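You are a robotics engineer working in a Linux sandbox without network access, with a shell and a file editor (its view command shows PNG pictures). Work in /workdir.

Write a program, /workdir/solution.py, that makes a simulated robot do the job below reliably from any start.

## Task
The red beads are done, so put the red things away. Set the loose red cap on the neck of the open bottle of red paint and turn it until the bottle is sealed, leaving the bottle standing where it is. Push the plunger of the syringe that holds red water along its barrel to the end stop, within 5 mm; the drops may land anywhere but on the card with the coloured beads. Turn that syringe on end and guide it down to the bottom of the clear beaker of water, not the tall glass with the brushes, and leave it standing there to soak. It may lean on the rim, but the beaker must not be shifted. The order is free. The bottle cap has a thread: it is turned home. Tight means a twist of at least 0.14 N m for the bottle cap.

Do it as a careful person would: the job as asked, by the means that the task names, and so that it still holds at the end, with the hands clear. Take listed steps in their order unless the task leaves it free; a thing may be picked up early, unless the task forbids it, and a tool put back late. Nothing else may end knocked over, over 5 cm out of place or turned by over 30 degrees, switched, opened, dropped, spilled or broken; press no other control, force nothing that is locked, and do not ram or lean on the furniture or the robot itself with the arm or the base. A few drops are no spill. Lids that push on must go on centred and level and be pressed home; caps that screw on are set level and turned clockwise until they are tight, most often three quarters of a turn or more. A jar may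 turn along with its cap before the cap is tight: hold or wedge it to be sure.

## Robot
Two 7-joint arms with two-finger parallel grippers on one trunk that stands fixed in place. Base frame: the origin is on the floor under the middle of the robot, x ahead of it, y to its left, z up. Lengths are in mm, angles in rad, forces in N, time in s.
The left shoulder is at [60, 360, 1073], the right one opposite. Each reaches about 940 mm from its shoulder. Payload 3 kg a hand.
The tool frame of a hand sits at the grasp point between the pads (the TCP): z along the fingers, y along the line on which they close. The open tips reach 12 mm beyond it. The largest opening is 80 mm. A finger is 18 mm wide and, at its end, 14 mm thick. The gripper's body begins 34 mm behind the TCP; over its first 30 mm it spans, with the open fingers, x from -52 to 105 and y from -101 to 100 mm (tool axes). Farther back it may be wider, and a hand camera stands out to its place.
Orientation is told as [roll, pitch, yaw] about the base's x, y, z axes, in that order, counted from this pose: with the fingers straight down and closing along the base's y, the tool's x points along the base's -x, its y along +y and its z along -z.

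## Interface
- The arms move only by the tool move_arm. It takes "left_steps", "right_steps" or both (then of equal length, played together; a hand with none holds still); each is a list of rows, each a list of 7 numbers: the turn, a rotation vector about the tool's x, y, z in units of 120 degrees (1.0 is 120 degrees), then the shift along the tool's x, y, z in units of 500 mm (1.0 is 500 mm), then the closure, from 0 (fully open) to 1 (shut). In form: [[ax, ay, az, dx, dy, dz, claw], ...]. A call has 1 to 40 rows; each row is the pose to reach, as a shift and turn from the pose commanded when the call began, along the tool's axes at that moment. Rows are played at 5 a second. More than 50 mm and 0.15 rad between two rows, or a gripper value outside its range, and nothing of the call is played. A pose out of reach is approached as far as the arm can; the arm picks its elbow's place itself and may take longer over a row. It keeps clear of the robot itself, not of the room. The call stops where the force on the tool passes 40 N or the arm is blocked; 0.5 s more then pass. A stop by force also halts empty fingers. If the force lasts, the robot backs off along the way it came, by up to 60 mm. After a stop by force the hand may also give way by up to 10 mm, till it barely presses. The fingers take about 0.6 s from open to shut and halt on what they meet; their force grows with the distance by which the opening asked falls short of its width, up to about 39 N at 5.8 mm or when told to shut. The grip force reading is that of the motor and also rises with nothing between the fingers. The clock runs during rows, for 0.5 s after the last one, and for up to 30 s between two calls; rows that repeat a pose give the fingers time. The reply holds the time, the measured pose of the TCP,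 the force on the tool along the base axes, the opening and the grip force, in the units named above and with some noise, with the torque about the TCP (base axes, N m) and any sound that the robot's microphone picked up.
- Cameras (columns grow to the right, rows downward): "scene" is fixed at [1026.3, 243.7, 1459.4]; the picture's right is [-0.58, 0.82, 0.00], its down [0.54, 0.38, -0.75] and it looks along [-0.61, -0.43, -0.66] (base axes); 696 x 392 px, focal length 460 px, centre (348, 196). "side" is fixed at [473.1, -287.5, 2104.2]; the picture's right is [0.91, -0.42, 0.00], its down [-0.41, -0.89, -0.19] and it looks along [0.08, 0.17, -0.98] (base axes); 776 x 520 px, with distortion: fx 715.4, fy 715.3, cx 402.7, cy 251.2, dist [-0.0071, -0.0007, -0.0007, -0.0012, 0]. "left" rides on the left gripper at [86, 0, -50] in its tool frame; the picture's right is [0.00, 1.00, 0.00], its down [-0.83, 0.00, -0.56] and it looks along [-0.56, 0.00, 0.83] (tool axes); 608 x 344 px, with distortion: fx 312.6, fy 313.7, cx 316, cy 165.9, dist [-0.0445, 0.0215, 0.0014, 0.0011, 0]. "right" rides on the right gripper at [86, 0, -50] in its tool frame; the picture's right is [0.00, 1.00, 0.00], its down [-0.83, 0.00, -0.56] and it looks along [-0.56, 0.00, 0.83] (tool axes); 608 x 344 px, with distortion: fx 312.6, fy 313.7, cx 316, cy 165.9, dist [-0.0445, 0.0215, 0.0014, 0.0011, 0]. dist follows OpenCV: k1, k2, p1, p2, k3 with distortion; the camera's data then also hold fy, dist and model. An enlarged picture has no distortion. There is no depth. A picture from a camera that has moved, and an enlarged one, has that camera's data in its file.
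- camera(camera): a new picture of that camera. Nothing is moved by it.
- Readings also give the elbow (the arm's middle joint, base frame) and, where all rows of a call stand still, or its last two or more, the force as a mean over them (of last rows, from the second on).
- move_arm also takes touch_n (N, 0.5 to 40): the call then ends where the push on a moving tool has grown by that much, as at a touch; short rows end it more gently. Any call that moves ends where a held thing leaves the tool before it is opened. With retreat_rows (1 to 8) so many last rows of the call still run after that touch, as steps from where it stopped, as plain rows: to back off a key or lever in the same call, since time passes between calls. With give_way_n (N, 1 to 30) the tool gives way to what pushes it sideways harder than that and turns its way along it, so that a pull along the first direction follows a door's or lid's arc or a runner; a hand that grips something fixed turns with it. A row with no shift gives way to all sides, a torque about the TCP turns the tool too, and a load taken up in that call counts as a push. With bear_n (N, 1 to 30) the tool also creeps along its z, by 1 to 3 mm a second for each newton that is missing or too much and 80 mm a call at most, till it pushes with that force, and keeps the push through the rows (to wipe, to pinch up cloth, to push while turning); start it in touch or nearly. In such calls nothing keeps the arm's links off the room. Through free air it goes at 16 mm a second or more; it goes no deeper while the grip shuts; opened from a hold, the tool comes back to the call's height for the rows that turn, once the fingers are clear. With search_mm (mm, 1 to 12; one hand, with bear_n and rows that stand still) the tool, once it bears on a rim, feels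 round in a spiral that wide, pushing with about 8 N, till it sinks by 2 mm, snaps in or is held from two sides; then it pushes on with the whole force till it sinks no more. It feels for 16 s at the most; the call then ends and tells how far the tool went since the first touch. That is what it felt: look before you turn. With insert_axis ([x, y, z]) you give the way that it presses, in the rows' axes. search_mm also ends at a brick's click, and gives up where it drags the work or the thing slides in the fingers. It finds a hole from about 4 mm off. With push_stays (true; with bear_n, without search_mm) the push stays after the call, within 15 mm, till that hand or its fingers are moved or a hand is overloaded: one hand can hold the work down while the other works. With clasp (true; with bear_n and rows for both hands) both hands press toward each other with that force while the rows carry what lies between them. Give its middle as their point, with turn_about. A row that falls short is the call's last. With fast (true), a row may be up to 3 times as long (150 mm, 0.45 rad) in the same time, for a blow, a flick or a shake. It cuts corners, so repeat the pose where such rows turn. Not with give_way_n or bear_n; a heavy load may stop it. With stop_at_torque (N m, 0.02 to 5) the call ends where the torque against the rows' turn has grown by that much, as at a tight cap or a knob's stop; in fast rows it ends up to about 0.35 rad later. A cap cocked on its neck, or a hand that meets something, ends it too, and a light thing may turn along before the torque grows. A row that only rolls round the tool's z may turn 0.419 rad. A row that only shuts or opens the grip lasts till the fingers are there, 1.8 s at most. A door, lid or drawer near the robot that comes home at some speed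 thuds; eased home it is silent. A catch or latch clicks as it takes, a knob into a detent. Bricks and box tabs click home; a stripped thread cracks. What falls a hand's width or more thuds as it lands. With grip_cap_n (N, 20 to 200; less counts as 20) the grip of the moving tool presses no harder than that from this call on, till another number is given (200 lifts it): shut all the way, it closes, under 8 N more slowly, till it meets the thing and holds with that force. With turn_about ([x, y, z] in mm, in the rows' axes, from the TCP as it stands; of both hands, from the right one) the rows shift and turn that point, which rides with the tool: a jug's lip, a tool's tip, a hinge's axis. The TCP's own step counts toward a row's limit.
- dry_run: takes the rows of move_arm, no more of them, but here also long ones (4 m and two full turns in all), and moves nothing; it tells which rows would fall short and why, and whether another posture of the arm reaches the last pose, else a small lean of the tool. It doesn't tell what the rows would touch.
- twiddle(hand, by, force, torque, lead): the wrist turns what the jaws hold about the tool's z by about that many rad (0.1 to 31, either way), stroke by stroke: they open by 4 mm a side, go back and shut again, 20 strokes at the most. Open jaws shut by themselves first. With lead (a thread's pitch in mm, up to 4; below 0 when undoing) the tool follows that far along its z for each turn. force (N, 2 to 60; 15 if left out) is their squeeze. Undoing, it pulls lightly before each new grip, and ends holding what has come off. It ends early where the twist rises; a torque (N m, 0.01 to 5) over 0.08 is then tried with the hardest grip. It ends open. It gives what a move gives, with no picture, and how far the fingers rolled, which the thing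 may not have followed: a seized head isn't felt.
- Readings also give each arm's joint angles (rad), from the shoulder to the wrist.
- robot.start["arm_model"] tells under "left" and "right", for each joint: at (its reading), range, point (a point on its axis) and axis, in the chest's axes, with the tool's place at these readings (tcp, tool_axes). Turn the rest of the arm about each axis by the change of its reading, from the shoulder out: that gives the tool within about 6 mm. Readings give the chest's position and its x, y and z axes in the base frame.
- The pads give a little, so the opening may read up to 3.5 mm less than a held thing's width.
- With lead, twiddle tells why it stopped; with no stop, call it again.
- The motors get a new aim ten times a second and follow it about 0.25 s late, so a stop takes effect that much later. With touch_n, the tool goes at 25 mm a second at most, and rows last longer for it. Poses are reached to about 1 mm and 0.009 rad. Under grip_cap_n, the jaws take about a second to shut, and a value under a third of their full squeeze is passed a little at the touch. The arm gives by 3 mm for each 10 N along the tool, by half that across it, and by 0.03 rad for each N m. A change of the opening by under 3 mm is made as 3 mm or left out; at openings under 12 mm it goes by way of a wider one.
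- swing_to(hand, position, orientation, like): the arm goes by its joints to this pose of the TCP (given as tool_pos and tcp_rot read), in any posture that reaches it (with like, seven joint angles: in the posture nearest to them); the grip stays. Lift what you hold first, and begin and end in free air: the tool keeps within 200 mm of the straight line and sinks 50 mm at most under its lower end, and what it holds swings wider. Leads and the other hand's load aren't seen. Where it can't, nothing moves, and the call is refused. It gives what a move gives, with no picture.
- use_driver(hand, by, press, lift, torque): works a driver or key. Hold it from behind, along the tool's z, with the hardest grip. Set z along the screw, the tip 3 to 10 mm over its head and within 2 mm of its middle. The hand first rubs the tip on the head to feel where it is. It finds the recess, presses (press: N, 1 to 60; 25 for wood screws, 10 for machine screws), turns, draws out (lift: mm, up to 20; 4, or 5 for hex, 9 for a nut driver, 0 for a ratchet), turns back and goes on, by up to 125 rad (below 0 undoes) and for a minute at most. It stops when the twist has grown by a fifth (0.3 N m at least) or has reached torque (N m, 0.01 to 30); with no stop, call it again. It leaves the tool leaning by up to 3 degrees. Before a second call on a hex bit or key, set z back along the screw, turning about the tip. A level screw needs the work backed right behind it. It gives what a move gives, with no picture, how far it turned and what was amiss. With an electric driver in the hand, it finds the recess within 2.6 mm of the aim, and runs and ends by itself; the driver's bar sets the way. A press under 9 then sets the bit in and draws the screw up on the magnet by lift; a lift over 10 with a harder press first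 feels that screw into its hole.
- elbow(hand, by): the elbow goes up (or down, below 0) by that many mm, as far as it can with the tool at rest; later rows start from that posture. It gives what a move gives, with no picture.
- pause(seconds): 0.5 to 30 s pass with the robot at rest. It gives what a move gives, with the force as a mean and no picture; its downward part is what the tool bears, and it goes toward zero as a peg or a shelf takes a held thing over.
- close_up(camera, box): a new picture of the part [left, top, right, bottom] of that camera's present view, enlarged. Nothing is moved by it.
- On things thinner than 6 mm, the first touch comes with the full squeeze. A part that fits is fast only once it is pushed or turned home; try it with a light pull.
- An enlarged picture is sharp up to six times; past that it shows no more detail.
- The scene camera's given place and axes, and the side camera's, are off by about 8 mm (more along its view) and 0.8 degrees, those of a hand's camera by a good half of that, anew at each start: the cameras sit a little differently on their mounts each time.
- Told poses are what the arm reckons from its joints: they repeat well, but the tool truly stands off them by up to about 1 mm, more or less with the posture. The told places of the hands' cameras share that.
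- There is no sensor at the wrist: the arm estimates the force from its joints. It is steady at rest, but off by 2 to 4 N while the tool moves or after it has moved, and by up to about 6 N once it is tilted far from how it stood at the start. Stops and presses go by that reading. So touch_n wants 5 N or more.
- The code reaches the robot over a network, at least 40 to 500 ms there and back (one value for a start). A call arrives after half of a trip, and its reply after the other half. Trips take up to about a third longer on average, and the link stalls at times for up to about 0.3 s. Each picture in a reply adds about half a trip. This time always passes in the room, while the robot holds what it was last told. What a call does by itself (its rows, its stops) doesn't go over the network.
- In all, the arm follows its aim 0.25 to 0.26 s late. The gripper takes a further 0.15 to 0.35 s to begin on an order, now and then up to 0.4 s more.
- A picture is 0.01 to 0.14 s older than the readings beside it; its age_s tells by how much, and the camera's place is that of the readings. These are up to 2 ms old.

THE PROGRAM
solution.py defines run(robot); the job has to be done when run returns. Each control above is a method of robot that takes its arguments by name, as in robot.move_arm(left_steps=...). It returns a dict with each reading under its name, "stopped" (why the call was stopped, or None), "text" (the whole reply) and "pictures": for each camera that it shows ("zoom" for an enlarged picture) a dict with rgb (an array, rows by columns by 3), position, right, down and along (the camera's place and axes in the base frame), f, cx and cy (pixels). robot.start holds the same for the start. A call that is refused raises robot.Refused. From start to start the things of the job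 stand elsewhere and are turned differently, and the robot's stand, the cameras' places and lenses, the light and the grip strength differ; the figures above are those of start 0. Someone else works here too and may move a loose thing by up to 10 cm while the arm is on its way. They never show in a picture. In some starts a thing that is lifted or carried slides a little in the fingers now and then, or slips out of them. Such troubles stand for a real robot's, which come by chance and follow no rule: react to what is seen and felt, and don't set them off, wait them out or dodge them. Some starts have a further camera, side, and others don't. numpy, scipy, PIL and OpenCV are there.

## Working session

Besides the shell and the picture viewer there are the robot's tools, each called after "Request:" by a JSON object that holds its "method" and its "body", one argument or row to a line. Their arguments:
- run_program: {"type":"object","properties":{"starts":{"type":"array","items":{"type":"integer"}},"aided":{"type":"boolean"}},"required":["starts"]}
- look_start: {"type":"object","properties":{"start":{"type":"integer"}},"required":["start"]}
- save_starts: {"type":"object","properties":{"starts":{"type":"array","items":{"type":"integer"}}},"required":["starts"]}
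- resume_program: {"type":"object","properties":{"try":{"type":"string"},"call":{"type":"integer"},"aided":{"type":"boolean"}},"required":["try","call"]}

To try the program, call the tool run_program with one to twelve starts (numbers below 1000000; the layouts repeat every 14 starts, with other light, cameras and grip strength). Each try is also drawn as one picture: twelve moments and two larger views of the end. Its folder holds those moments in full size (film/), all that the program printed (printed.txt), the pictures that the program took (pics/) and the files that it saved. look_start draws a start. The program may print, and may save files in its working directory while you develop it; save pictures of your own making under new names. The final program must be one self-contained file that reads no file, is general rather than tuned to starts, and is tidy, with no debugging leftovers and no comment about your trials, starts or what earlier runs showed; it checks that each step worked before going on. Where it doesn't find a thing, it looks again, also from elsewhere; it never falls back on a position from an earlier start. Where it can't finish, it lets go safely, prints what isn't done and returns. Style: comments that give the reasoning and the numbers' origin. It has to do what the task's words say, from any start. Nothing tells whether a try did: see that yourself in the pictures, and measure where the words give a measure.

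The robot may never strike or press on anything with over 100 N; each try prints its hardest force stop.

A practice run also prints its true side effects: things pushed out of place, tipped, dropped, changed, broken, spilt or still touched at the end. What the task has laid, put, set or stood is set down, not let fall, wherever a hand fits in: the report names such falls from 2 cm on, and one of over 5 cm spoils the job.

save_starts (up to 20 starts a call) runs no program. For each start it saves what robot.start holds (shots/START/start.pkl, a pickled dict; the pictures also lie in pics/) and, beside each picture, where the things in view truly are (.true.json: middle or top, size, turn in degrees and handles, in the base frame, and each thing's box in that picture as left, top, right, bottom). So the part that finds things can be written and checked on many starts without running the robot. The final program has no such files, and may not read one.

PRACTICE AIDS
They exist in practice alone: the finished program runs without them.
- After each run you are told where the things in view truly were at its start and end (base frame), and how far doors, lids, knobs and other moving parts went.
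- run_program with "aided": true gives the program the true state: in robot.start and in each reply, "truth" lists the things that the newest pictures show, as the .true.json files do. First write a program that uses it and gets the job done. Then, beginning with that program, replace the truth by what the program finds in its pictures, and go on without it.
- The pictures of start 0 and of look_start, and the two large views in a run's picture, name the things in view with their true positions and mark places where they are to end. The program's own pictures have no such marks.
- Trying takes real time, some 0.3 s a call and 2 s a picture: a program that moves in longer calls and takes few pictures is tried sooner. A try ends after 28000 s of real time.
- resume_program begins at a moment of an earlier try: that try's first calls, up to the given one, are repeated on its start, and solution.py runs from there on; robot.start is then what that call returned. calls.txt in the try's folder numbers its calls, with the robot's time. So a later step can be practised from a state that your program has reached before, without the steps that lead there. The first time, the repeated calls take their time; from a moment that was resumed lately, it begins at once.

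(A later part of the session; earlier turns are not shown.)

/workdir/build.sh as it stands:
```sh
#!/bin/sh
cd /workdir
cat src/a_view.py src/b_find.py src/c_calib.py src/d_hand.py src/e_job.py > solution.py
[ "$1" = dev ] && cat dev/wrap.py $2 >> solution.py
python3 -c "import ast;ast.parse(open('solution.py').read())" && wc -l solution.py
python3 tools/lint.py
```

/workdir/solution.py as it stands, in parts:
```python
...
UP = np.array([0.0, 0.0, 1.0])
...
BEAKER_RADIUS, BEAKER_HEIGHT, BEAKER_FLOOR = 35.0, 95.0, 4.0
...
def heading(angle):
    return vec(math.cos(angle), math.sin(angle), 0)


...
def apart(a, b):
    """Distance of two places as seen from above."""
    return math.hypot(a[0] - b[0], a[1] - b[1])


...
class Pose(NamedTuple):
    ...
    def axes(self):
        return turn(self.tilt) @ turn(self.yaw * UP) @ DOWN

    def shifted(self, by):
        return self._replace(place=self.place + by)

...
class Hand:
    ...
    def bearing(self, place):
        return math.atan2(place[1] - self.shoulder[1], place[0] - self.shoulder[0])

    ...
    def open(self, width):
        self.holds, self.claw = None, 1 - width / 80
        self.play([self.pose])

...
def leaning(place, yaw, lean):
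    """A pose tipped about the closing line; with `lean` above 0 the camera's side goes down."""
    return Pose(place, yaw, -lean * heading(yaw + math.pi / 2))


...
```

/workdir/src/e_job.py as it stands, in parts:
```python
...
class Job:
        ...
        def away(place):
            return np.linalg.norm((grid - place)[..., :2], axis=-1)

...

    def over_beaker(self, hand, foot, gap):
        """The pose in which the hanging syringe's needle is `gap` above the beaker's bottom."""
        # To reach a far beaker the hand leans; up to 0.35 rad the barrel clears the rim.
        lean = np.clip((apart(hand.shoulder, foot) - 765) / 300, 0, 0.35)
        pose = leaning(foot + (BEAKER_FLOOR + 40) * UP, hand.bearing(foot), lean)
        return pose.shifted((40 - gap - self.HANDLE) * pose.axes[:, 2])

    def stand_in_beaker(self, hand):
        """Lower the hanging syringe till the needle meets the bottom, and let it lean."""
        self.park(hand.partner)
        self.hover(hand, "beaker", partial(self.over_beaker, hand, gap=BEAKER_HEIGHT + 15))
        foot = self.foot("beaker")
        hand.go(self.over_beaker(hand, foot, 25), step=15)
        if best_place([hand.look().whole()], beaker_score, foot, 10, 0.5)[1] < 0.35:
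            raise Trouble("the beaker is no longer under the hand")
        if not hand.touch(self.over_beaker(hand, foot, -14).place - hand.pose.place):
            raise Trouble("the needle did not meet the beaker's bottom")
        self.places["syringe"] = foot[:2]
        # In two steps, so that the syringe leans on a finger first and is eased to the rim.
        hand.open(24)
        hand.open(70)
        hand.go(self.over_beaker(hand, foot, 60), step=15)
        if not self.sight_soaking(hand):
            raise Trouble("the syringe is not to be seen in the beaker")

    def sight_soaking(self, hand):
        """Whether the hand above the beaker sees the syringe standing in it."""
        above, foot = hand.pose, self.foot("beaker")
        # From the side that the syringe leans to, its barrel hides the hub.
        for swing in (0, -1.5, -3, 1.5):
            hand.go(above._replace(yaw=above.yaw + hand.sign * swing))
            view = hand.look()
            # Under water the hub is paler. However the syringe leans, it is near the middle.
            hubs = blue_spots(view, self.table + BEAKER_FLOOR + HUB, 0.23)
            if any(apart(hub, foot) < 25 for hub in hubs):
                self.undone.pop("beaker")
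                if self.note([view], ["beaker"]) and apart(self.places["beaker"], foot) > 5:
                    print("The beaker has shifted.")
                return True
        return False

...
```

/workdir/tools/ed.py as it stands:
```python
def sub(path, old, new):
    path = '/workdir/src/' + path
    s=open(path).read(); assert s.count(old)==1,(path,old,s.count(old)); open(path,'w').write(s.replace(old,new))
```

View /workdir/view/a.png

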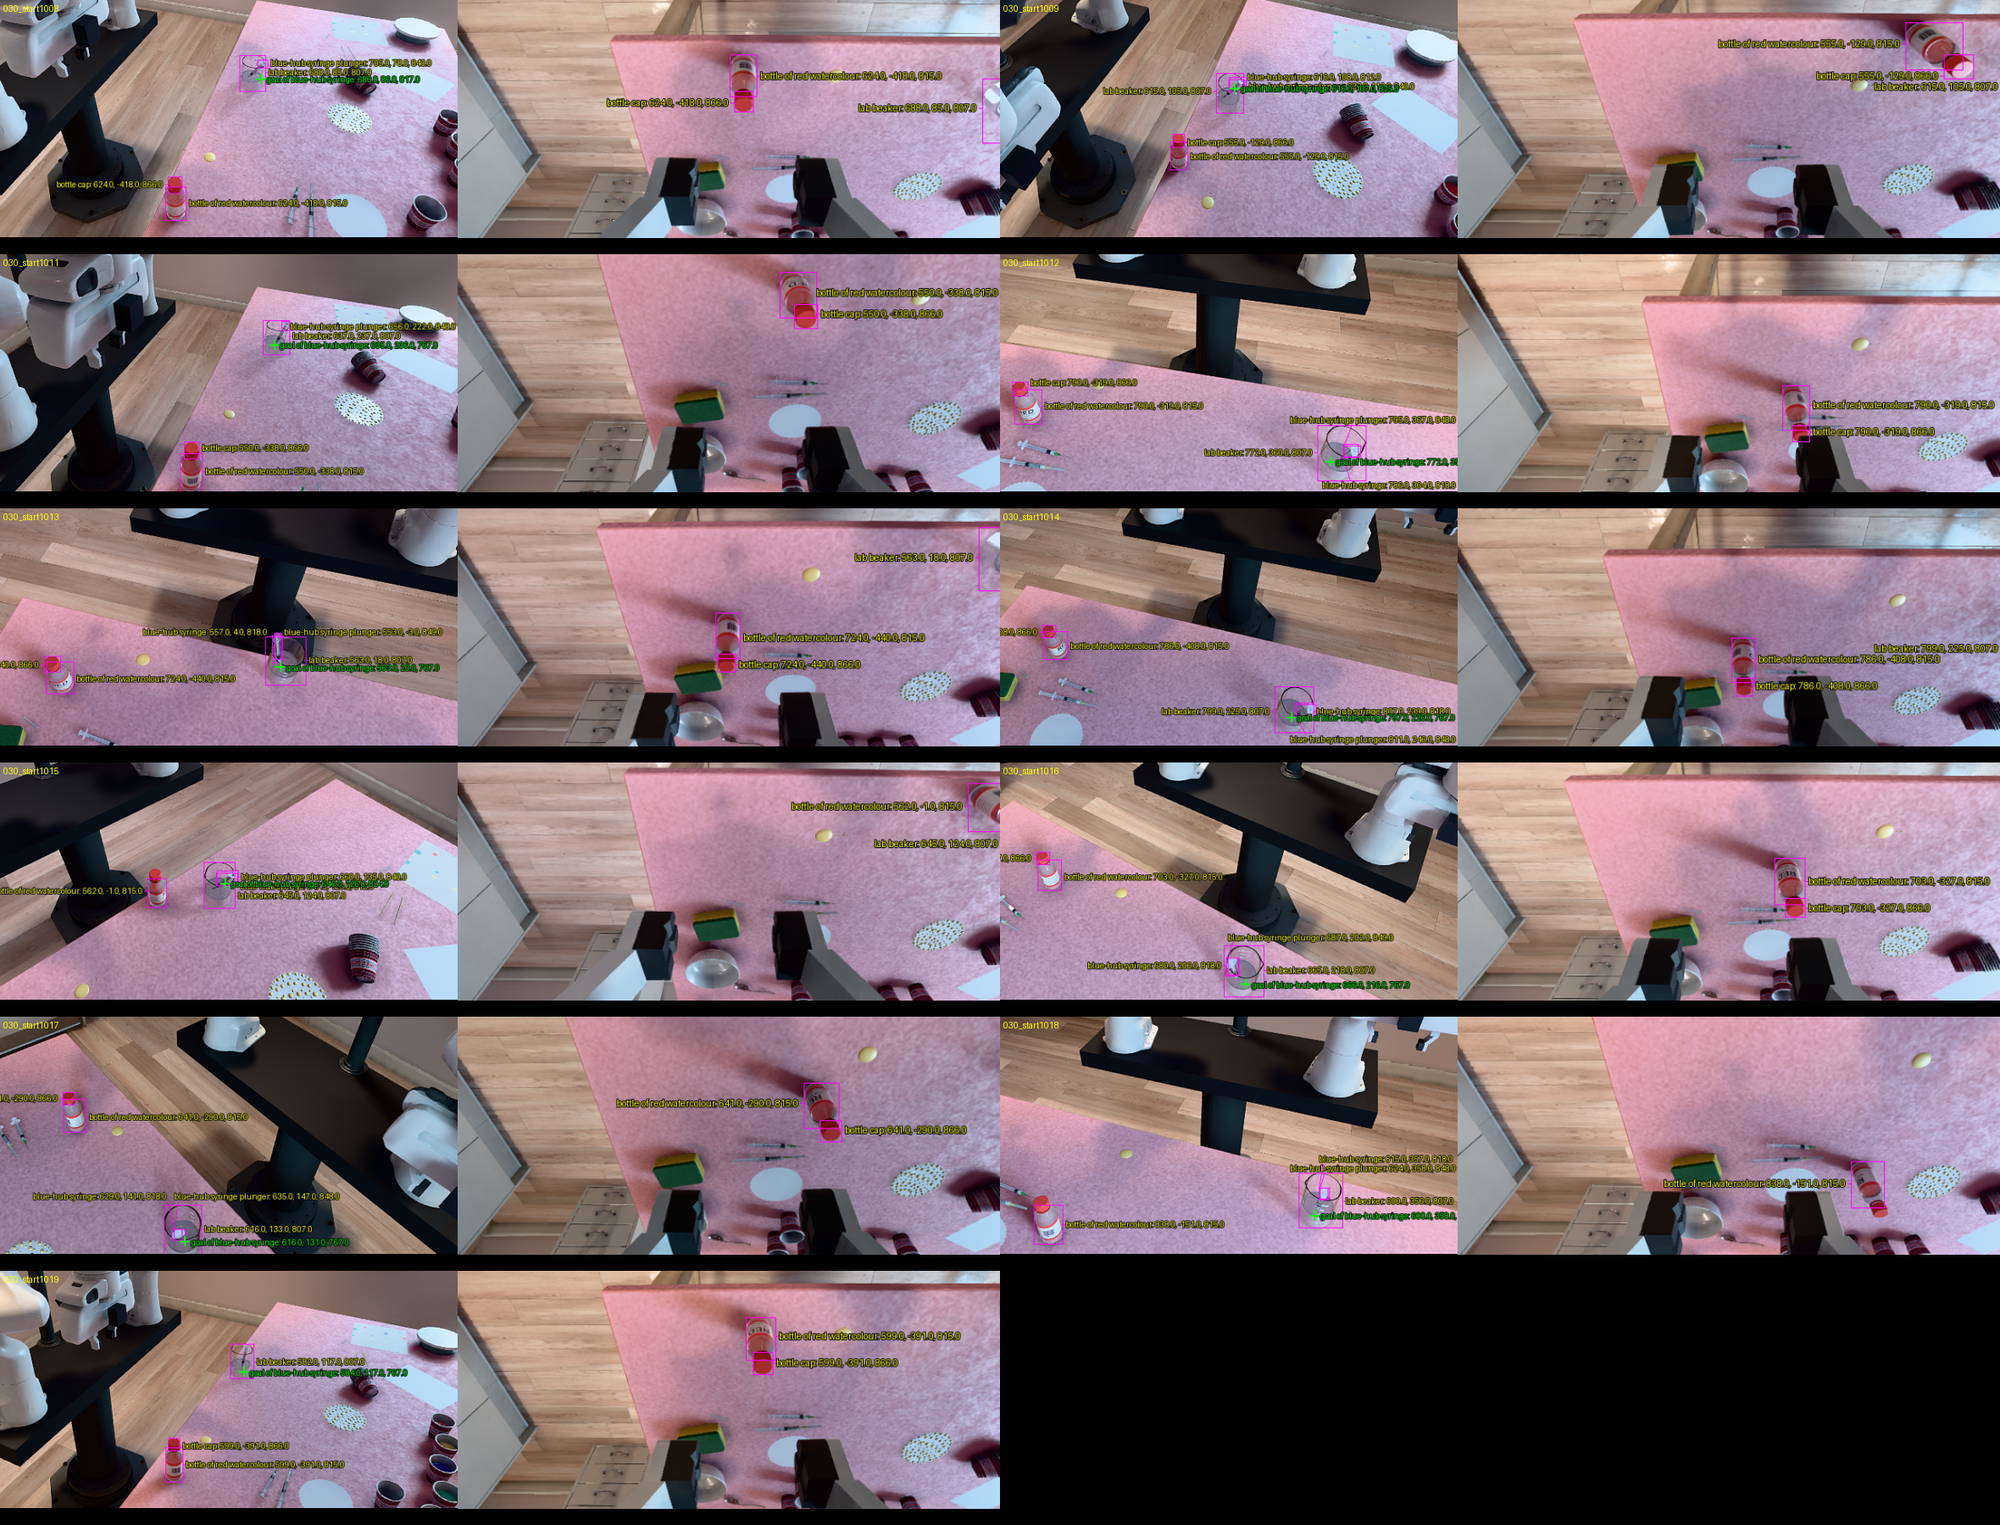

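```bash
cd /workdir; for r in runs/02[1345679]_*; do awk -v r=${r:5} '/stand_in_beaker>(touch|open)/{ match($0,/F\[[^]]*\]/); f=substr($0,RSTART,RLENGTH); s=""; if (match($0,/syr\([^)]*\)/)) s=substr($0,RSTART+3,RLENGTH-3); if ($3~/touch/) {o=$5" "f" "s} else o=o" > "s } /stand_in_beaker(>send)? /{ if (o && match($0,/syr\([^)]*\)/)) o=o" >> "substr($0,RSTART+3,RLENGTH-3)} /bea\(/{match($0,/bea\([^)]*\)/); b=substr($0,RSTART+4,8)} END{if(o) print r, b, o}' $r/log.txt; done | cut -c1-220
```

```text
021_start31 637,237, [637.3,237.9,882.3] F[0.9,-0.1,-0.2] (636,238,820,-12,180) > (637,241,820,-12,177) > (642,250,818,-13,166) >> (646,250,818,-11,165)
021_start32 772,360, [771.1,358.6,880.9] F[0.6,0.1,0.7] (771,359,820,0,179) > (761,358,816,16,159) > (773,359,812,79,149)
021_start33 563,18,8 [564.2,20.0,881.7] F[-1.2,-1.7,0.5] (564,21,820,-34,179) > (577,13,818,-31,163) > 
021_start34 799,225, [798.4,225.8,882.6] F[1.3,0.7,1.1] (797,227,820,-10,179) > (811,217,817,-11,161) > 
021_start35 645,124, [647.4,122.9,881.3] F[-0.4,-0.8,0.4] (646,122,820,-22,179) > (650,124,820,-22,174) > (661,126,817,-21,163)
021_start37 616,133, [617.8,130.4,879.5] F[0.6,0.1,0.0] (618,131,820,-21,174) > (629,127,817,-21,161) > 
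021_start38 600,356, [602.5,355.9,882.5] F[0.2,0.2,1.1] (600,357,820,0,179) > (601,359,820,0,177) > (615,361,818,-1,163)
021_start39 582,118, [585.4,117.6,883.0] F[-0.9,-0.6,1.0] (585,118,820,-24,179) > (600,116,818,-11,164) > 
021_start40 556,6,80 [556.8,6.4,883.0] F[-0.4,-0.7,-0.7] (557,6,820,-35,179) > (558,9,820,-35,177) > (564,17,818,-35,166) >> (564,19,818,-36,165)
021_start41 570,130, [571.3,132.5,882.3] F[-2.1,-2.0,3.0] (572,132,820,-23,180) > (573,134,820,-23,177) > (578,144,818,-23,167) >> (581,145,818,-23,164)
021_start42 688,85,8 [687.0,86.5,881.5] F[1.1,-0.8,-0.3] (686,87,820,-25,180) > (698,77,818,-28,164) > (699,77,818,-28,163)
023_start36 665,218, [668.0,216.4,880.2] F[0.1,-0.7,-0.4] (668,216,820,-13,179) > (668,214,820,-13,177) > (667,203,818,-12,166) >> (669,201,818,-13,164)
023_start37 616,133, [619.3,131.0,882.4] F[-0.4,-0.8,2.1] (618,130,820,-22,179) > (619,133,820,-22,176) > (623,143,818,-22,166) >> (622,146,818,-23,163)
023_start42 688,85,8 [687.9,86.4,879.8] F[0.4,0.1,-0.6] (688,88,820,-25,178) > (687,85,820,-25,176) > (680,76,818,-25,166) >> (674,76,818,-24,163)
023_start43 615,105, [615.3,107.7,882.8] F[1.8,0.5,2.0] (615,107,820,-23,180) > (631,106,818,-20,163) > 
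023_start44 729,98,8 [730.7,96.8,883.4] F[1.1,0.6,1.5] (730,97,820,-22,179) > (745,94,818,-18,163) > 
023_start45 637,237, [634.9,236.9,877.8] F[-0.2,-0.1,1.0] (635,238,820,-11,179) > (637,235,820,-12,176) > (643,224,817,-11,163)
023_start47 563,18,8 [563.7,19.2,882.8] F[-0.7,1.0,1.2] (564,19,820,-32,180) > (565,21,820,-32,177) > (572,30,818,-32,166) >> (575,31,818,-32,164)
024_start48 799,225, [796.4,225.8,882.3] F[-2.9,-0.9,0.9] (796,225,820,-10,180) > (812,228,818,-9,163) > 
024_start51 616,133, [618.3,131.5,882.4] F[-0.4,2.7,-0.4] (618,133,820,-22,179) > (619,135,820,-23,177) > (629,142,818,-23,165)
024_start53 582,117, [583.4,117.7,883.1] F[0.2,0.5,0.1] (583,117,820,-25,180) > (599,116,818,-14,163) > 
024_start54 556,6,80 [555.4,4.6,882.2] F[-0.1,0.3,2.0] (556,5,820,-32,179) > (565,-7,818,-45,164) > 
024_start55 570,130, [571.9,132.4,881.8] F[-1.6,0.7,0.2] (571,133,820,-24,179) > (585,123,817,-32,162) > 
025_start44 729,98,8 [731.2,96.6,881.7] F[1.0,-0.8,2.4] (731,96,820,-21,180) > (732,99,820,-21,177) > (734,109,818,-21,166) >> (733,112,818,-22,163)
025_start46 772,360, [772.6,358.3,882.6] F[1.0,0.0,1.4] (772,358,820,0,178) > (787,361,817,-1,163) > 
025_start51 616,133, [617.7,131.0,882.9] F[0.1,0.8,1.0] (617,132,820,-22,179) > (618,134,820,-23,177) > (624,143,818,-23,166) >> (626,144,818,-22,165)
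025_start56 688,85,8 [671.1,92.1,881.3] F[-0.7,1.1,1.0] (682,87,819,-23,169) > (684,85,812,-22,149) > 
025_start62 799,225, [771.1,229.0,873.9] F[0.3,2.0,-0.9] (791,226,817,-10,160) > (796,223,812,-5,149) > 
025_start63 645,124, [645.1,124.4,883.0] F[0.8,-0.2,-0.3] (645,125,820,-22,179) > (660,125,817,-23,163) > 
027_start51 616,133, [617.3,131.1,882.8] F[1.5,1.2,2.6] (618,132,820,-21,180) > (619,134,820,-21,178) > (624,142,818,-22,165) >> (627,143,818,-22,164)
027_start53 582,117, [582.7,118.1,882.6] F[-0.1,-0.3,0.3] (583,118,820,-23,180) > (584,120,820,-23,177) > (589,129,818,-24,167) >> (589,132,818,-23,164)
027_start54 556,6,80 [555.6,4.4,882.6] F[-0.1,0.2,1.1] (556,5,820,-34,180) > (558,7,820,-34,178) > (570,13,818,-35,164)
027_start56 688,85,8 [672.0,90.6,877.3] F[0.3,1.4,3.2] (684,87,819,-25,168) > (686,89,812,8,149) > 
029_start51 616,133, [617.7,131.1,883.0] F[1.1,0.9,0.8] (617,132,820,-22,178) > (631,132,818,-23,163) > 
029_start67 582,117, [582.9,117.5,882.6] F[1.1,0.4,0.5] (582,118,820,-24,179) > (594,107,817,-26,163) > (593,106,817,-24,162)awk: fatal: cannot open file `runs/026_start0/log.txt' for reading: No such file or directory
```

```bash
cd /workdir; mkdir -p old/src_030; cp src/* solution.py old/src_030/; PYTHONPATH=tools python3 - <<'E'
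from ed import sub
f='e_job.py'
sub(f,'''    def over_beaker(self, hand, foot, gap):
        """The pose in which the hanging syringe's needle is `gap` above the beaker's bottom."""
        # To reach a far beaker the hand leans; up to 0.35 rad the barrel clears the rim.
        lean = np.clip((apart(hand.shoulder, foot) - 765) / 300, 0, 0.35)
        pose = leaning(foot + (BEAKER_FLOOR + 40) * UP, hand.bearing(foot), lean)
        return pose.shifted((40 - gap - self.HANDLE) * pose.axes[:, 2])
''','''    def over_beaker(self, hand, foot, gap):
        """The pose in which the hanging syringe's needle is `gap` above the beaker's bottom.

        The syringe is led in leaning towards the shoulder, so that it ends 5 mm from the rim
        and sinks gently against it, at 15 degrees. From 20 on its needle would skid away.
        """
        yaw = hand.bearing(foot)
        needle = leaning(foot - 4 * heading(yaw) + (BEAKER_FLOOR + gap) * UP, yaw, 0.19)
        return needle.shifted(-self.HANDLE * needle.axes[:, 2])
''')
sub(f,'''        # In two steps, so that the syringe leans on a finger first and is eased to the rim.
        hand.open(24)
        hand.open(70)
''','''        hand.open(70)
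''')
sub(f,'''        for swing in (0, -1.5, -3, 1.5):''','''        for swing in (-3, -1.5, 0, 1.5):''')
E
./build.sh dev
```

```text
1455 solution.py
undefined set() set() unused set() long []
```

Request:
{"method": "run_program", "body": {
  "starts": [68,69,70,71,76,77],
  "aided": true
}}

```text
start 68: the program ran to its end; ended at 292 s after 206 calls; force stops 0; side effects: none; picture: runs/031_start68/film.png
truly, at the start (base frame, mm): bottle of red watercolour middle [660.0, -435.0, 815.0], turned -143.0 degrees; blue-hub syringe plunger middle [650.0, -94.0, 767.0], slid to 30.6 (shut 0.0, open 53.0); blue-hub syringe middle [650.0, -156.0, 765.0], turned 0.0 degrees; lab beaker middle [556.0, 6.0, 807.0], turned -141.0 degrees; bottle cap middle [570.0, -250.0, 768.0], turned -90.0 degrees
truly, at the end (base frame, mm): bottle of red watercolour middle [661.0, -435.0, 815.0], turned -145.0 degrees; blue-hub syringe plunger middle [543.0, 26.0, 849.0], slid to -0.0 (shut 0.0, open 53.0); blue-hub syringe middle [546.0, 18.0, 818.0], turned -31.0 degrees; lab beaker middle [556.0, 6.0, 807.0], turned -141.0 degrees; bottle cap middle [661.0, -435.0, 866.0], turned -169.0 degrees
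truly, parts that move: blue-hub syringe plunger slides from 0 (shut) to 53 (open) mm: 30.6 at the start, -0 to 30.6 on the way, -0 at the end; green-hub syringe plunger slides from 0 (shut) to 53 (open) mm: -0 at the start, -0 to -0 on the way, -0 at the end; yellow-hub syringe plunger slides from 0 (shut) to 53 (open) mm: 25.5 at the start, 25.5 to 25.5 on the way, 25.5 at the end
The cap is tight after 262 degrees.
The plunger meets its stop +0.3 mm from where it is due.

start 69: the program ran to its end; ended at 207 s after 182 calls; force stops 0; side effects: none; picture: runs/031_start69/film.png
truly, at the start (base frame, mm): bottle of red watercolour middle [744.0, 23.0, 815.0], turned 41.0 degrees; blue-hub syringe plunger middle [650.0, -44.0, 767.0], slid to 30.6 (shut 0.0, open 53.0); blue-hub syringe middle [650.0, -106.0, 765.0], turned 0.0 degrees; lab beaker middle [570.0, 130.0, 807.0], turned 26.0 degrees; bottle cap middle [570.0, -200.0, 768.0], turned -90.0 degrees; green-hub syringe middle [769.0, -294.0, 765.0], turned 176.0 degrees; green-hub syringe plunger middle [767.0, -326.0, 766.0], slid to -0.0 (shut 0.0, open 53.0); needle guard middle [803.0, -260.0, 765.0], turned -177.0 degrees; yellow-hub syringe middle [805.0, -299.0, 765.0], turned -177.0 degrees; yellow-hub syringe plunger middle [808.0, -356.0, 767.0], slid to 25.5 (shut 0.0, open 53.0)
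truly, at the end (base frame, mm): bottle of red watercolour middle [745.0, 24.0, 815.0], turned 41.0 degrees; blue-hub syringe plunger middle [547.0, 130.0, 848.0], slid to 0.1 (shut 0.0, open 53.0); blue-hub syringe middle [557.0, 133.0, 817.0], turned -50.0 degrees; lab beaker middle [570.0, 130.0, 807.0], turned 26.0 degrees
truly, parts that move: blue-hub syringe plunger slides from 0 (shut) to 53 (open) mm: 30.6 at the start, -0 to 30.6 on the way, 0.1 at the end; green-hub syringe plunger slides from 0 (shut) to 53 (open) mm: -0 at the start, -0 to -0 on the way, -0 at the end; yellow-hub syringe plunger slides from 0 (shut) to 53 (open) mm: 25.5 at the start, 25.5 to 25.5 on the way, 25.5 at the end
The cap is tight after 260 degrees.
The plunger meets its stop +1.9 mm from where it is due.

start 70: the program ran to its end; ended at 227 s after 188 calls; force stops 0; side effects: none; picture: runs/031_start70/film.png
truly, at the start (base frame, mm): bottle of red watercolour middle [626.0, -417.0, 815.0], turned 133.0 degrees; blue-hub syringe plunger middle [750.0, -44.0, 767.0], slid to 30.6 (shut 0.0, open 53.0); blue-hub syringe middle [750.0, -106.0, 765.0], turned 0.0 degrees; lab beaker middle [688.0, 85.0, 807.0], turned 160.0 degrees; bottle cap middle [670.0, -200.0, 768.0], turned -90.0 degrees
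truly, at the end (base frame, mm): bottle of red watercolour middle [633.0, -415.0, 815.0], turned 130.0 degrees; blue-hub syringe plunger middle [662.0, 95.0, 849.0], slid to -0.0 (shut 0.0, open 53.0); blue-hub syringe middle [669.0, 92.0, 819.0], turned -23.0 degrees; lab beaker middle [688.0, 85.0, 807.0], turned 160.0 degrees; bottle cap middle [633.0, -415.0, 866.0], turned -175.0 degrees
truly, parts that move: blue-hub syringe plunger slides from 0 (shut) to 53 (open) mm: 30.6 at the start, -0 to 30.6 on the way, -0 at the end; green-hub syringe plunger slides from 0 (shut) to 53 (open) mm: -0 at the start, -0 to -0 on the way, -0 at the end; yellow-hub syringe plunger slides from 0 (shut) to 53 (open) mm: 25.5 at the start, 25.5 to 25.5 on the way, 25.5 at the end
The cap is tight after 265 degrees.
The plunger meets its stop +0.2 mm from where it is due.

start 71: the program ran to its end; ended at 228 s after 191 calls; force stops 0; side effects: none; picture: runs/031_start71/film.png
truly, at the start (base frame, mm): bottle of red watercolour middle [556.0, -128.0, 815.0], turned -175.0 degrees; blue-hub syringe plunger middle [700.0, -94.0, 767.0], slid to 30.6 (shut 0.0, open 53.0); blue-hub syringe middle [700.0, -156.0, 765.0], turned 0.0 degrees; lab beaker middle [615.0, 105.0, 807.0], turned 70.0 degrees; bottle cap middle [620.0, -250.0, 768.0], turned -90.0 degrees; innermost cup of the lying stack middle [965.0, 167.0, 790.0], turned -148.0 degrees; stacked paper cup middle [968.0, 163.0, 789.0], turned 40.0 degrees; stacked paper cup middle [971.0, 158.0, 788.0], turned 19.0 degrees; stacked paper cup middle [974.0, 154.0, 787.0], turned -155.0 degrees; stacked paper cup middle [977.0, 149.0, 787.0], turned -140.0 degrees; stacked paper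 cup middle [980.0, 145.0, 786.0], turned 66.0 degrees; stacked paper cup middle [983.0, 140.0, 785.0], turned 34.0 degrees
truly, at the end (base frame, mm): bottle of red watercolour middle [558.0, -128.0, 815.0], turned -179.0 degrees; blue-hub syringe plunger middle [592.0, 116.0, 849.0], slid to -0.0 (shut 0.0, open 53.0); blue-hub syringe middle [599.0, 113.0, 818.0], turned -24.0 degrees; lab beaker middle [615.0, 105.0, 807.0], turned 70.0 degrees; bottle cap middle [558.0, -128.0, 866.0], turned -119.0 degrees
truly, parts that move: blue-hub syringe plunger slides from 0 (shut) to 53 (open) mm: 30.6 at the start, -0 to 30.6 on the way, -0 at the end; green-hub syringe plunger slides from 0 (shut) to 53 (open) mm: -0 at the start, -0 to -0 on the way, -0 at the end; yellow-hub syringe plunger slides from 0 (shut) to 53 (open) mm: 25.5 at the start, 25.5 to 25.5 on the way, 25.5 at the end
The cap is tight after 265 degrees.
The plunger meets its stop +0.6 mm from where it is due.

start 76: the program ran to its end; ended at 276 s after 212 calls; force stops 0; side effects: none; picture: runs/031_start76/film.png
truly, at the start (base frame, mm): bottle of red watercolour middle [785.0, -408.0, 815.0], turned -171.0 degrees; blue-hub syringe plunger middle [750.0, -44.0, 767.0], slid to 30.6 (shut 0.0, open 53.0); blue-hub syringe middle [750.0, -106.0, 765.0], turned 0.0 degrees; lab beaker middle [799.0, 225.0, 807.0], turned 148.0 degrees; bottle cap middle [670.0, -200.0, 768.0], turned -90.0 degrees
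truly, at the end (base frame, mm): bottle of red watercolour middle [786.0, -408.0, 815.0], turned -173.0 degrees; blue-hub syringe plunger middle [772.0, 227.0, 849.0], slid to -0.0 (shut 0.0, open 53.0); blue-hub syringe middle [780.0, 227.0, 818.0], turned -12.0 degrees; lab beaker middle [799.0, 225.0, 807.0], turned 148.0 degrees; bottle cap middle [786.0, -408.0, 866.0], turned -173.0 degrees
truly, parts that move: blue-hub syringe plunger slides from 0 (shut) to 53 (open) mm: 30.6 at the start, -0 to 30.6 on the way, -0 at the end; green-hub syringe plunger slides from 0 (shut) to 53 (open) mm: -0 at the start, -0 to -0 on the way, -0 at the end; yellow-hub syringe plunger slides from 0 (shut) to 53 (open) mm: 25.5 at the start, 25.5 to 25.5 on the way, 25.5 at the end
Trouble: the fingers did not meet the table beside the cap.
The cap is tight after 264 degrees.
The plunger meets its stop +0.9 mm from where it is due.

start 77: the program ran to its end; ended at 222 s after 181 calls; force stops 0; side effects: none; picture: runs/031_start77/film.png
truly, at the start (base frame, mm): bottle of red watercolour middle [563.0, -3.0, 815.0], turned 153.0 degrees; blue-hub syringe plunger middle [700.0, 6.0, 767.0], slid to 30.6 (shut 0.0, open 53.0); blue-hub syringe middle [700.0, -56.0, 765.0], turned 0.0 degrees; lab beaker middle [645.0, 124.0, 807.0], turned 66.0 degrees; bottle cap middle [620.0, -150.0, 768.0], turned -90.0 degrees; green-hub syringe plunger middle [817.0, -276.0, 766.0], slid to -0.0 (shut 0.0, open 53.0); green-hub syringe middle [819.0, -244.0, 765.0], turned 176.0 degrees; yellow-hub syringe middle [855.0, -249.0, 765.0], turned -177.0 degrees; needle guard middle [853.0, -210.0, 765.0], turned -177.0 degrees; yellow-hub syringe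 plunger middle [858.0, -306.0, 767.0], slid to 25.5 (shut 0.0, open 53.0); needle guard middle [822.0, -419.0, 763.0], turned -20.0 degrees
truly, at the end (base frame, mm): bottle of red watercolour middle [563.0, -1.0, 815.0], turned 151.0 degrees; blue-hub syringe plunger middle [623.0, 136.0, 849.0], slid to -0.0 (shut 0.0, open 53.0); blue-hub syringe middle [629.0, 133.0, 819.0], turned -21.0 degrees; lab beaker middle [645.0, 124.0, 807.0], turned 66.0 degrees
truly, parts that move: blue-hub syringe plunger slides from 0 (shut) to 53 (open) mm: 30.6 at the start, -0 to 30.6 on the way, -0 at the end; green-hub syringe plunger slides from 0 (shut) to 53 (open) mm: -0 at the start, -0 to -0 on the way, -0 at the end; yellow-hub syringe plunger slides from 0 (shut) to 53 (open) mm: 25.5 at the start, 25.5 to 25.5 on the way, 25.5 at the end
The cap is tight after 263 degrees.
The plunger meets its stop +0.5 mm from where it is due.
```

```bash
cd /workdir; python3 tools/ev.py runs/031* | cut -c1-120; tools/lg runs/031_start76 | grep -B6 -A14 "did not meet" | cut -c1-200 | grep -v " cam "; for r in runs/031*; do tools/lg $r | grep -E "stand_in_beaker>(touch|open)" | sed -E 's/.*send l //; s/ Tz.* syr/ syr/' | tr '\n' ' '; echo; done; tools/lg runs/031_start70 | grep " bot(" | awk 'NR<5 || /release|leave|regrip/' | cut -c1-200
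```

```text
031_start68 rel 259.0 hooks 0 damp 0 bot d 1 turn -2.0 tilt 0.0 plu [-0.0] syr z 818.0 bea d 0 | cap 262 plu +0.3
031_start69 rel 261.0 hooks 0 damp 0 bot d 1 turn 0.0 tilt 0.0 plu [0.1] syr z 817.0 bea d 0 | cap 260 plu +1.9
031_start70 rel 260.0 hooks 0 damp 0 bot d 7 turn -3.0 tilt 0.0 plu [-0.0] syr z 819.0 bea d 0 | cap 265 plu +0.2
031_start71 rel 261.0 hooks 1 damp 0 bot d 2 turn -4.0 tilt 0.0 plu [-0.0] syr z 818.0 bea d 0 | cap 265 plu +0.6
031_start76 rel 260.0 hooks 0 damp 0 bot d 1 turn -2.0 tilt 0.0 plu [-0.0] syr z 818.0 bea d 0 | Trouble: the fingers di
031_start77 rel 261.0 hooks 0 damp 0 bot d 2 turn -2.0 tilt 0.0 plu [-0.0] syr z 819.0 bea d 0 | cap 263 plu +0.5
41 take>pick>descend>send r [670.8,-200.9,921.0] [0.0,-0.002,0.3] F[0.0,1.8,-0.7] Tz0.12 w46.0 
42 take>pick>descend>send r [670.4,-201.5,820.2] [0.0,0.0,0.298] F[-0.1,0.6,-1.4] Tz0.17 w46.0 
44 take>pick>settle>send r [669.3,-201.0,787.1] [0.0,0.002,0.3] F[1.6,2.9,-0.4] Tz0.06 w46.0 
45 take>pick>settle>send r [669.6,-200.2,787.3] [0.0,0.0,0.3] F[3.4,2.3,-1.5] Tz0.05 w46.0 
46 take>pick>touch>send r [669.9,-200.1,780.7] [0.0,0.0,0.3] F[1.9,1.3,-1.0] Tz0.04 w46.0 {'touch_n': 5} TOUCH6 
## Trouble: the fingers did not meet the table beside the cap.
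47 tidy>clear_hands>send r [669.8,-200.4,810.8] [0.0,0.0,0.299] F[0.2,0.2,-1.5] Tz0.1 w46.0 
48 tidy>clear_hands>park>travel>send r [669.4,-199.8,919.4] [0.0,0.0,0.3] F[0.9,0.7,-2.9] Tz0.07 w46.0 
49 tidy>clear_hands>park>travel>send r [450.8,-419.1,1130.8] [-0.002,0.004,0.005] F[0.8,2.7,-1.2] Tz0.16 w46.0 
50 find>travel>send r [704.7,-404.0,1031.4] [0.0,-0.002,-0.073] F[0.4,0.5,-0.9] Tz0.01 w46.0 
52 open>send r [704.4,-404.2,1030.9] [0.0,-0.005,-0.072] F[0.7,-0.5,-0.7] Tz0.0 w46.0 
53 sight_neck>hover>travel>send r [784.5,-408.4,919.9] [-0.004,0.002,0.297] F[-0.1,0.4,-0.1] Tz0.03 w46.0 
54 sight_neck>hover>travel>send r [784.5,-408.7,903.0] [0.003,0.003,0.284] F[-1.8,2.0,0.3] Tz0.0 w46.0 
56 sight_neck>hover>send r [783.4,-408.6,904.0] [0.003,0.002,3.026] F[0.6,2.9,-1.7] Tz0.04 w46.0 
57 sight_neck>hover>send r [784.9,-408.1,903.3] [-0.004,0.006,-2.848] F[1.1,0.0,2.0] Tz0.12 w46.0 
59 take>pick>find>travel>send r [784.6,-408.2,919.0] [-0.005,0.006,-2.848] F[1.9,1.6,-1.4] Tz0.05 w46.0 
60 take>pick>find>travel>send r [617.8,-243.8,1015.8] [0.002,-0.002,0.667] F[1.3,0.1,0.2] Tz0.08 w46.0 
[534.7,18.9,880.5] [0.003,-0.192,-0.623] F[-0.1,-0.7,0.0] syr(543,12,819,-36,169) [534.7,18.9,880.5] [0.003,-0.192,-0.623] F[0.0,-0.7,-0.6] syr(546,18,818,-31,165) 
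[549.5,143.3,879.2] [-0.002,-0.183,-0.419] F[0.7,1.3,1.4] syr(559,139,819,-23,170) [549.5,143.2,879.1] [-0.002,-0.183,-0.419] F[0.9,1.2,1.3] syr(557,133,817,-50,162) 
[662.7,95.8,880.3] [-0.007,-0.194,-0.412] F[3.4,0.2,1.1] syr(671,91,819,-23,170) [662.7,95.7,880.3] [-0.007,-0.192,-0.412] F[3.5,0.3,1.1] syr(669,92,819,-23,167) 
[592.2,116.7,879.5] [-0.005,-0.187,-0.43] F[0.8,0.2,-0.2] syr(603,111,819,-24,169) [592.2,116.7,879.5] [-0.003,-0.187,-0.43] F[0.7,0.1,-0.1] syr(599,113,818,-24,166) 
[771.9,229.5,879.1] [0.004,-0.19,-0.182] F[-0.4,0.8,1.2] syr(783,228,819,-11,169) [771.8,229.5,879.1] [0.004,-0.19,-0.183] F[-0.3,0.7,0.8] syr(780,227,818,-12,165) 
[621.3,135.5,880.0] [0.002,-0.183,-0.382] F[1.8,0.1,-0.1] syr(632,132,819,-22,169) [620.9,135.0,879.9] [-0.006,-0.182,-0.38] F[1.8,-0.4,-1.3] syr(629,133,819,-21,167) 
1 require>survey>park>travel>send l [449.3,420.4,1129.3] [-0.003,-0.002,-0.002] F[1.3,-0.2,-1.1] Tz0.1 w80.0 bot(626,-417,815,133,0) plu(30.6,) syr(750,-106,765,0,91) bea(688,85,807,160,0) cap(670,-20
65 seat_cap>touch>send r [626.4,-418.7,875.9] [-0.002,0.0,-2.878] F[1.7,-0.8,-2.2] Tz-0.03 w26.7 {'touch_n': 6} TOUCH9 bot(626,-418,815,133,0) cap(626,-418,869,88,0)
69 tighten>stroke>press>send r [627.7,-418.3,875.8] [0.002,0.003,-2.878] F[-2.2,-1.6,16.6] Tz-0.02 w26.7 bot(626,-418,815,133,1) cap(627,-418,869,88,1)
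70 tighten>stroke>press>send r [628.2,-418.3,875.9] [0.002,0.007,-2.878] F[-2.9,-1.4,23.1] Tz-0.02 w27.0 bot(627,-418,815,133,1)
126 tighten>stroke>release_cap>press>send r [624.6,-417.8,871.2] [-0.003,-0.002,-1.798] F[3.3,-0.4,7.0] Tz-0.11 w26.7 bot(624,-418,815,97,0) cap(624,-418,866,152,0)
127 tighten>stroke>release_cap>press>send r [624.9,-418.1,871.4] [-0.014,-0.002,-1.799] F[1.3,-0.1,3.7] Tz-0.1 w26.7 bot(623,-418,815,97,1) cap(624,-418,866,152,1)
129 tighten>stroke>release_cap>press>send r [625.3,-418.5,871.0] [-0.004,0.002,-1.8] F[-0.5,0.0,-2.0] Tz-0.13 w26.7 bot(624,-418,815,97,0) cap(625,-418,866,152,0)
130 tighten>stroke>release_cap>send r [627.7,-417.5,871.0] [0.004,-0.002,-1.225] F[1.3,-0.8,-2.5] Tz0.07 w26.7 bot(627,-417,815,130,0) cap(627,-417,866,-175,0)
131 tighten>stroke>release_cap>ease_off>open>send r [627.3,-417.7,871.0] [0.004,-0.002,-1.225] F[1.0,-1.3,-2.2] Tz0.08 w30.7 bot(630,-416,816,130,3) cap(628,-417,866,-175,3)
133 tighten>stroke>release_cap>ease_off>open>send r [627.3,-417.7,871.0] [0.004,-0.002,-1.225] F[0.7,-1.4,-2.4] Tz0.07 w45.8 bot(633,-415,815,130,0) cap(633,-415,866,-175,0)
```

```bash
cd /workdir && cat build.sh && ./build.sh && wc solution.py && python3 -m pyflakes solution.py; grep -n -i -E "truth|debug|open\(.*['\"]|start [0-9]|trial|pickle|imwrite" solution.py | head -20
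```

```text
#!/bin/sh
cd /workdir
cat src/a_view.py src/b_find.py src/c_calib.py src/d_hand.py src/e_job.py > solution.py
[ "$1" = dev ] && cat dev/wrap.py $2 >> solution.py
python3 -c "import ast;ast.parse(open('solution.py').read())" && wc -l solution.py
python3 tools/lint.py
1409 solution.py
undefined set() set() unused set() long []
 1409  8442 67531 solution.py
1028:        hand.open(self.JAWS["cap"][0])
1090:        hand.open(self.JAWS["cap"][0])
1176:        hand.open(self.JAWS["cap"][0])
1314:        taker.open(self.JAWS["flange"][0])
1318:        holder.open(self.JAWS["syringe"][0])
python3.13: No module named pyflakes
```

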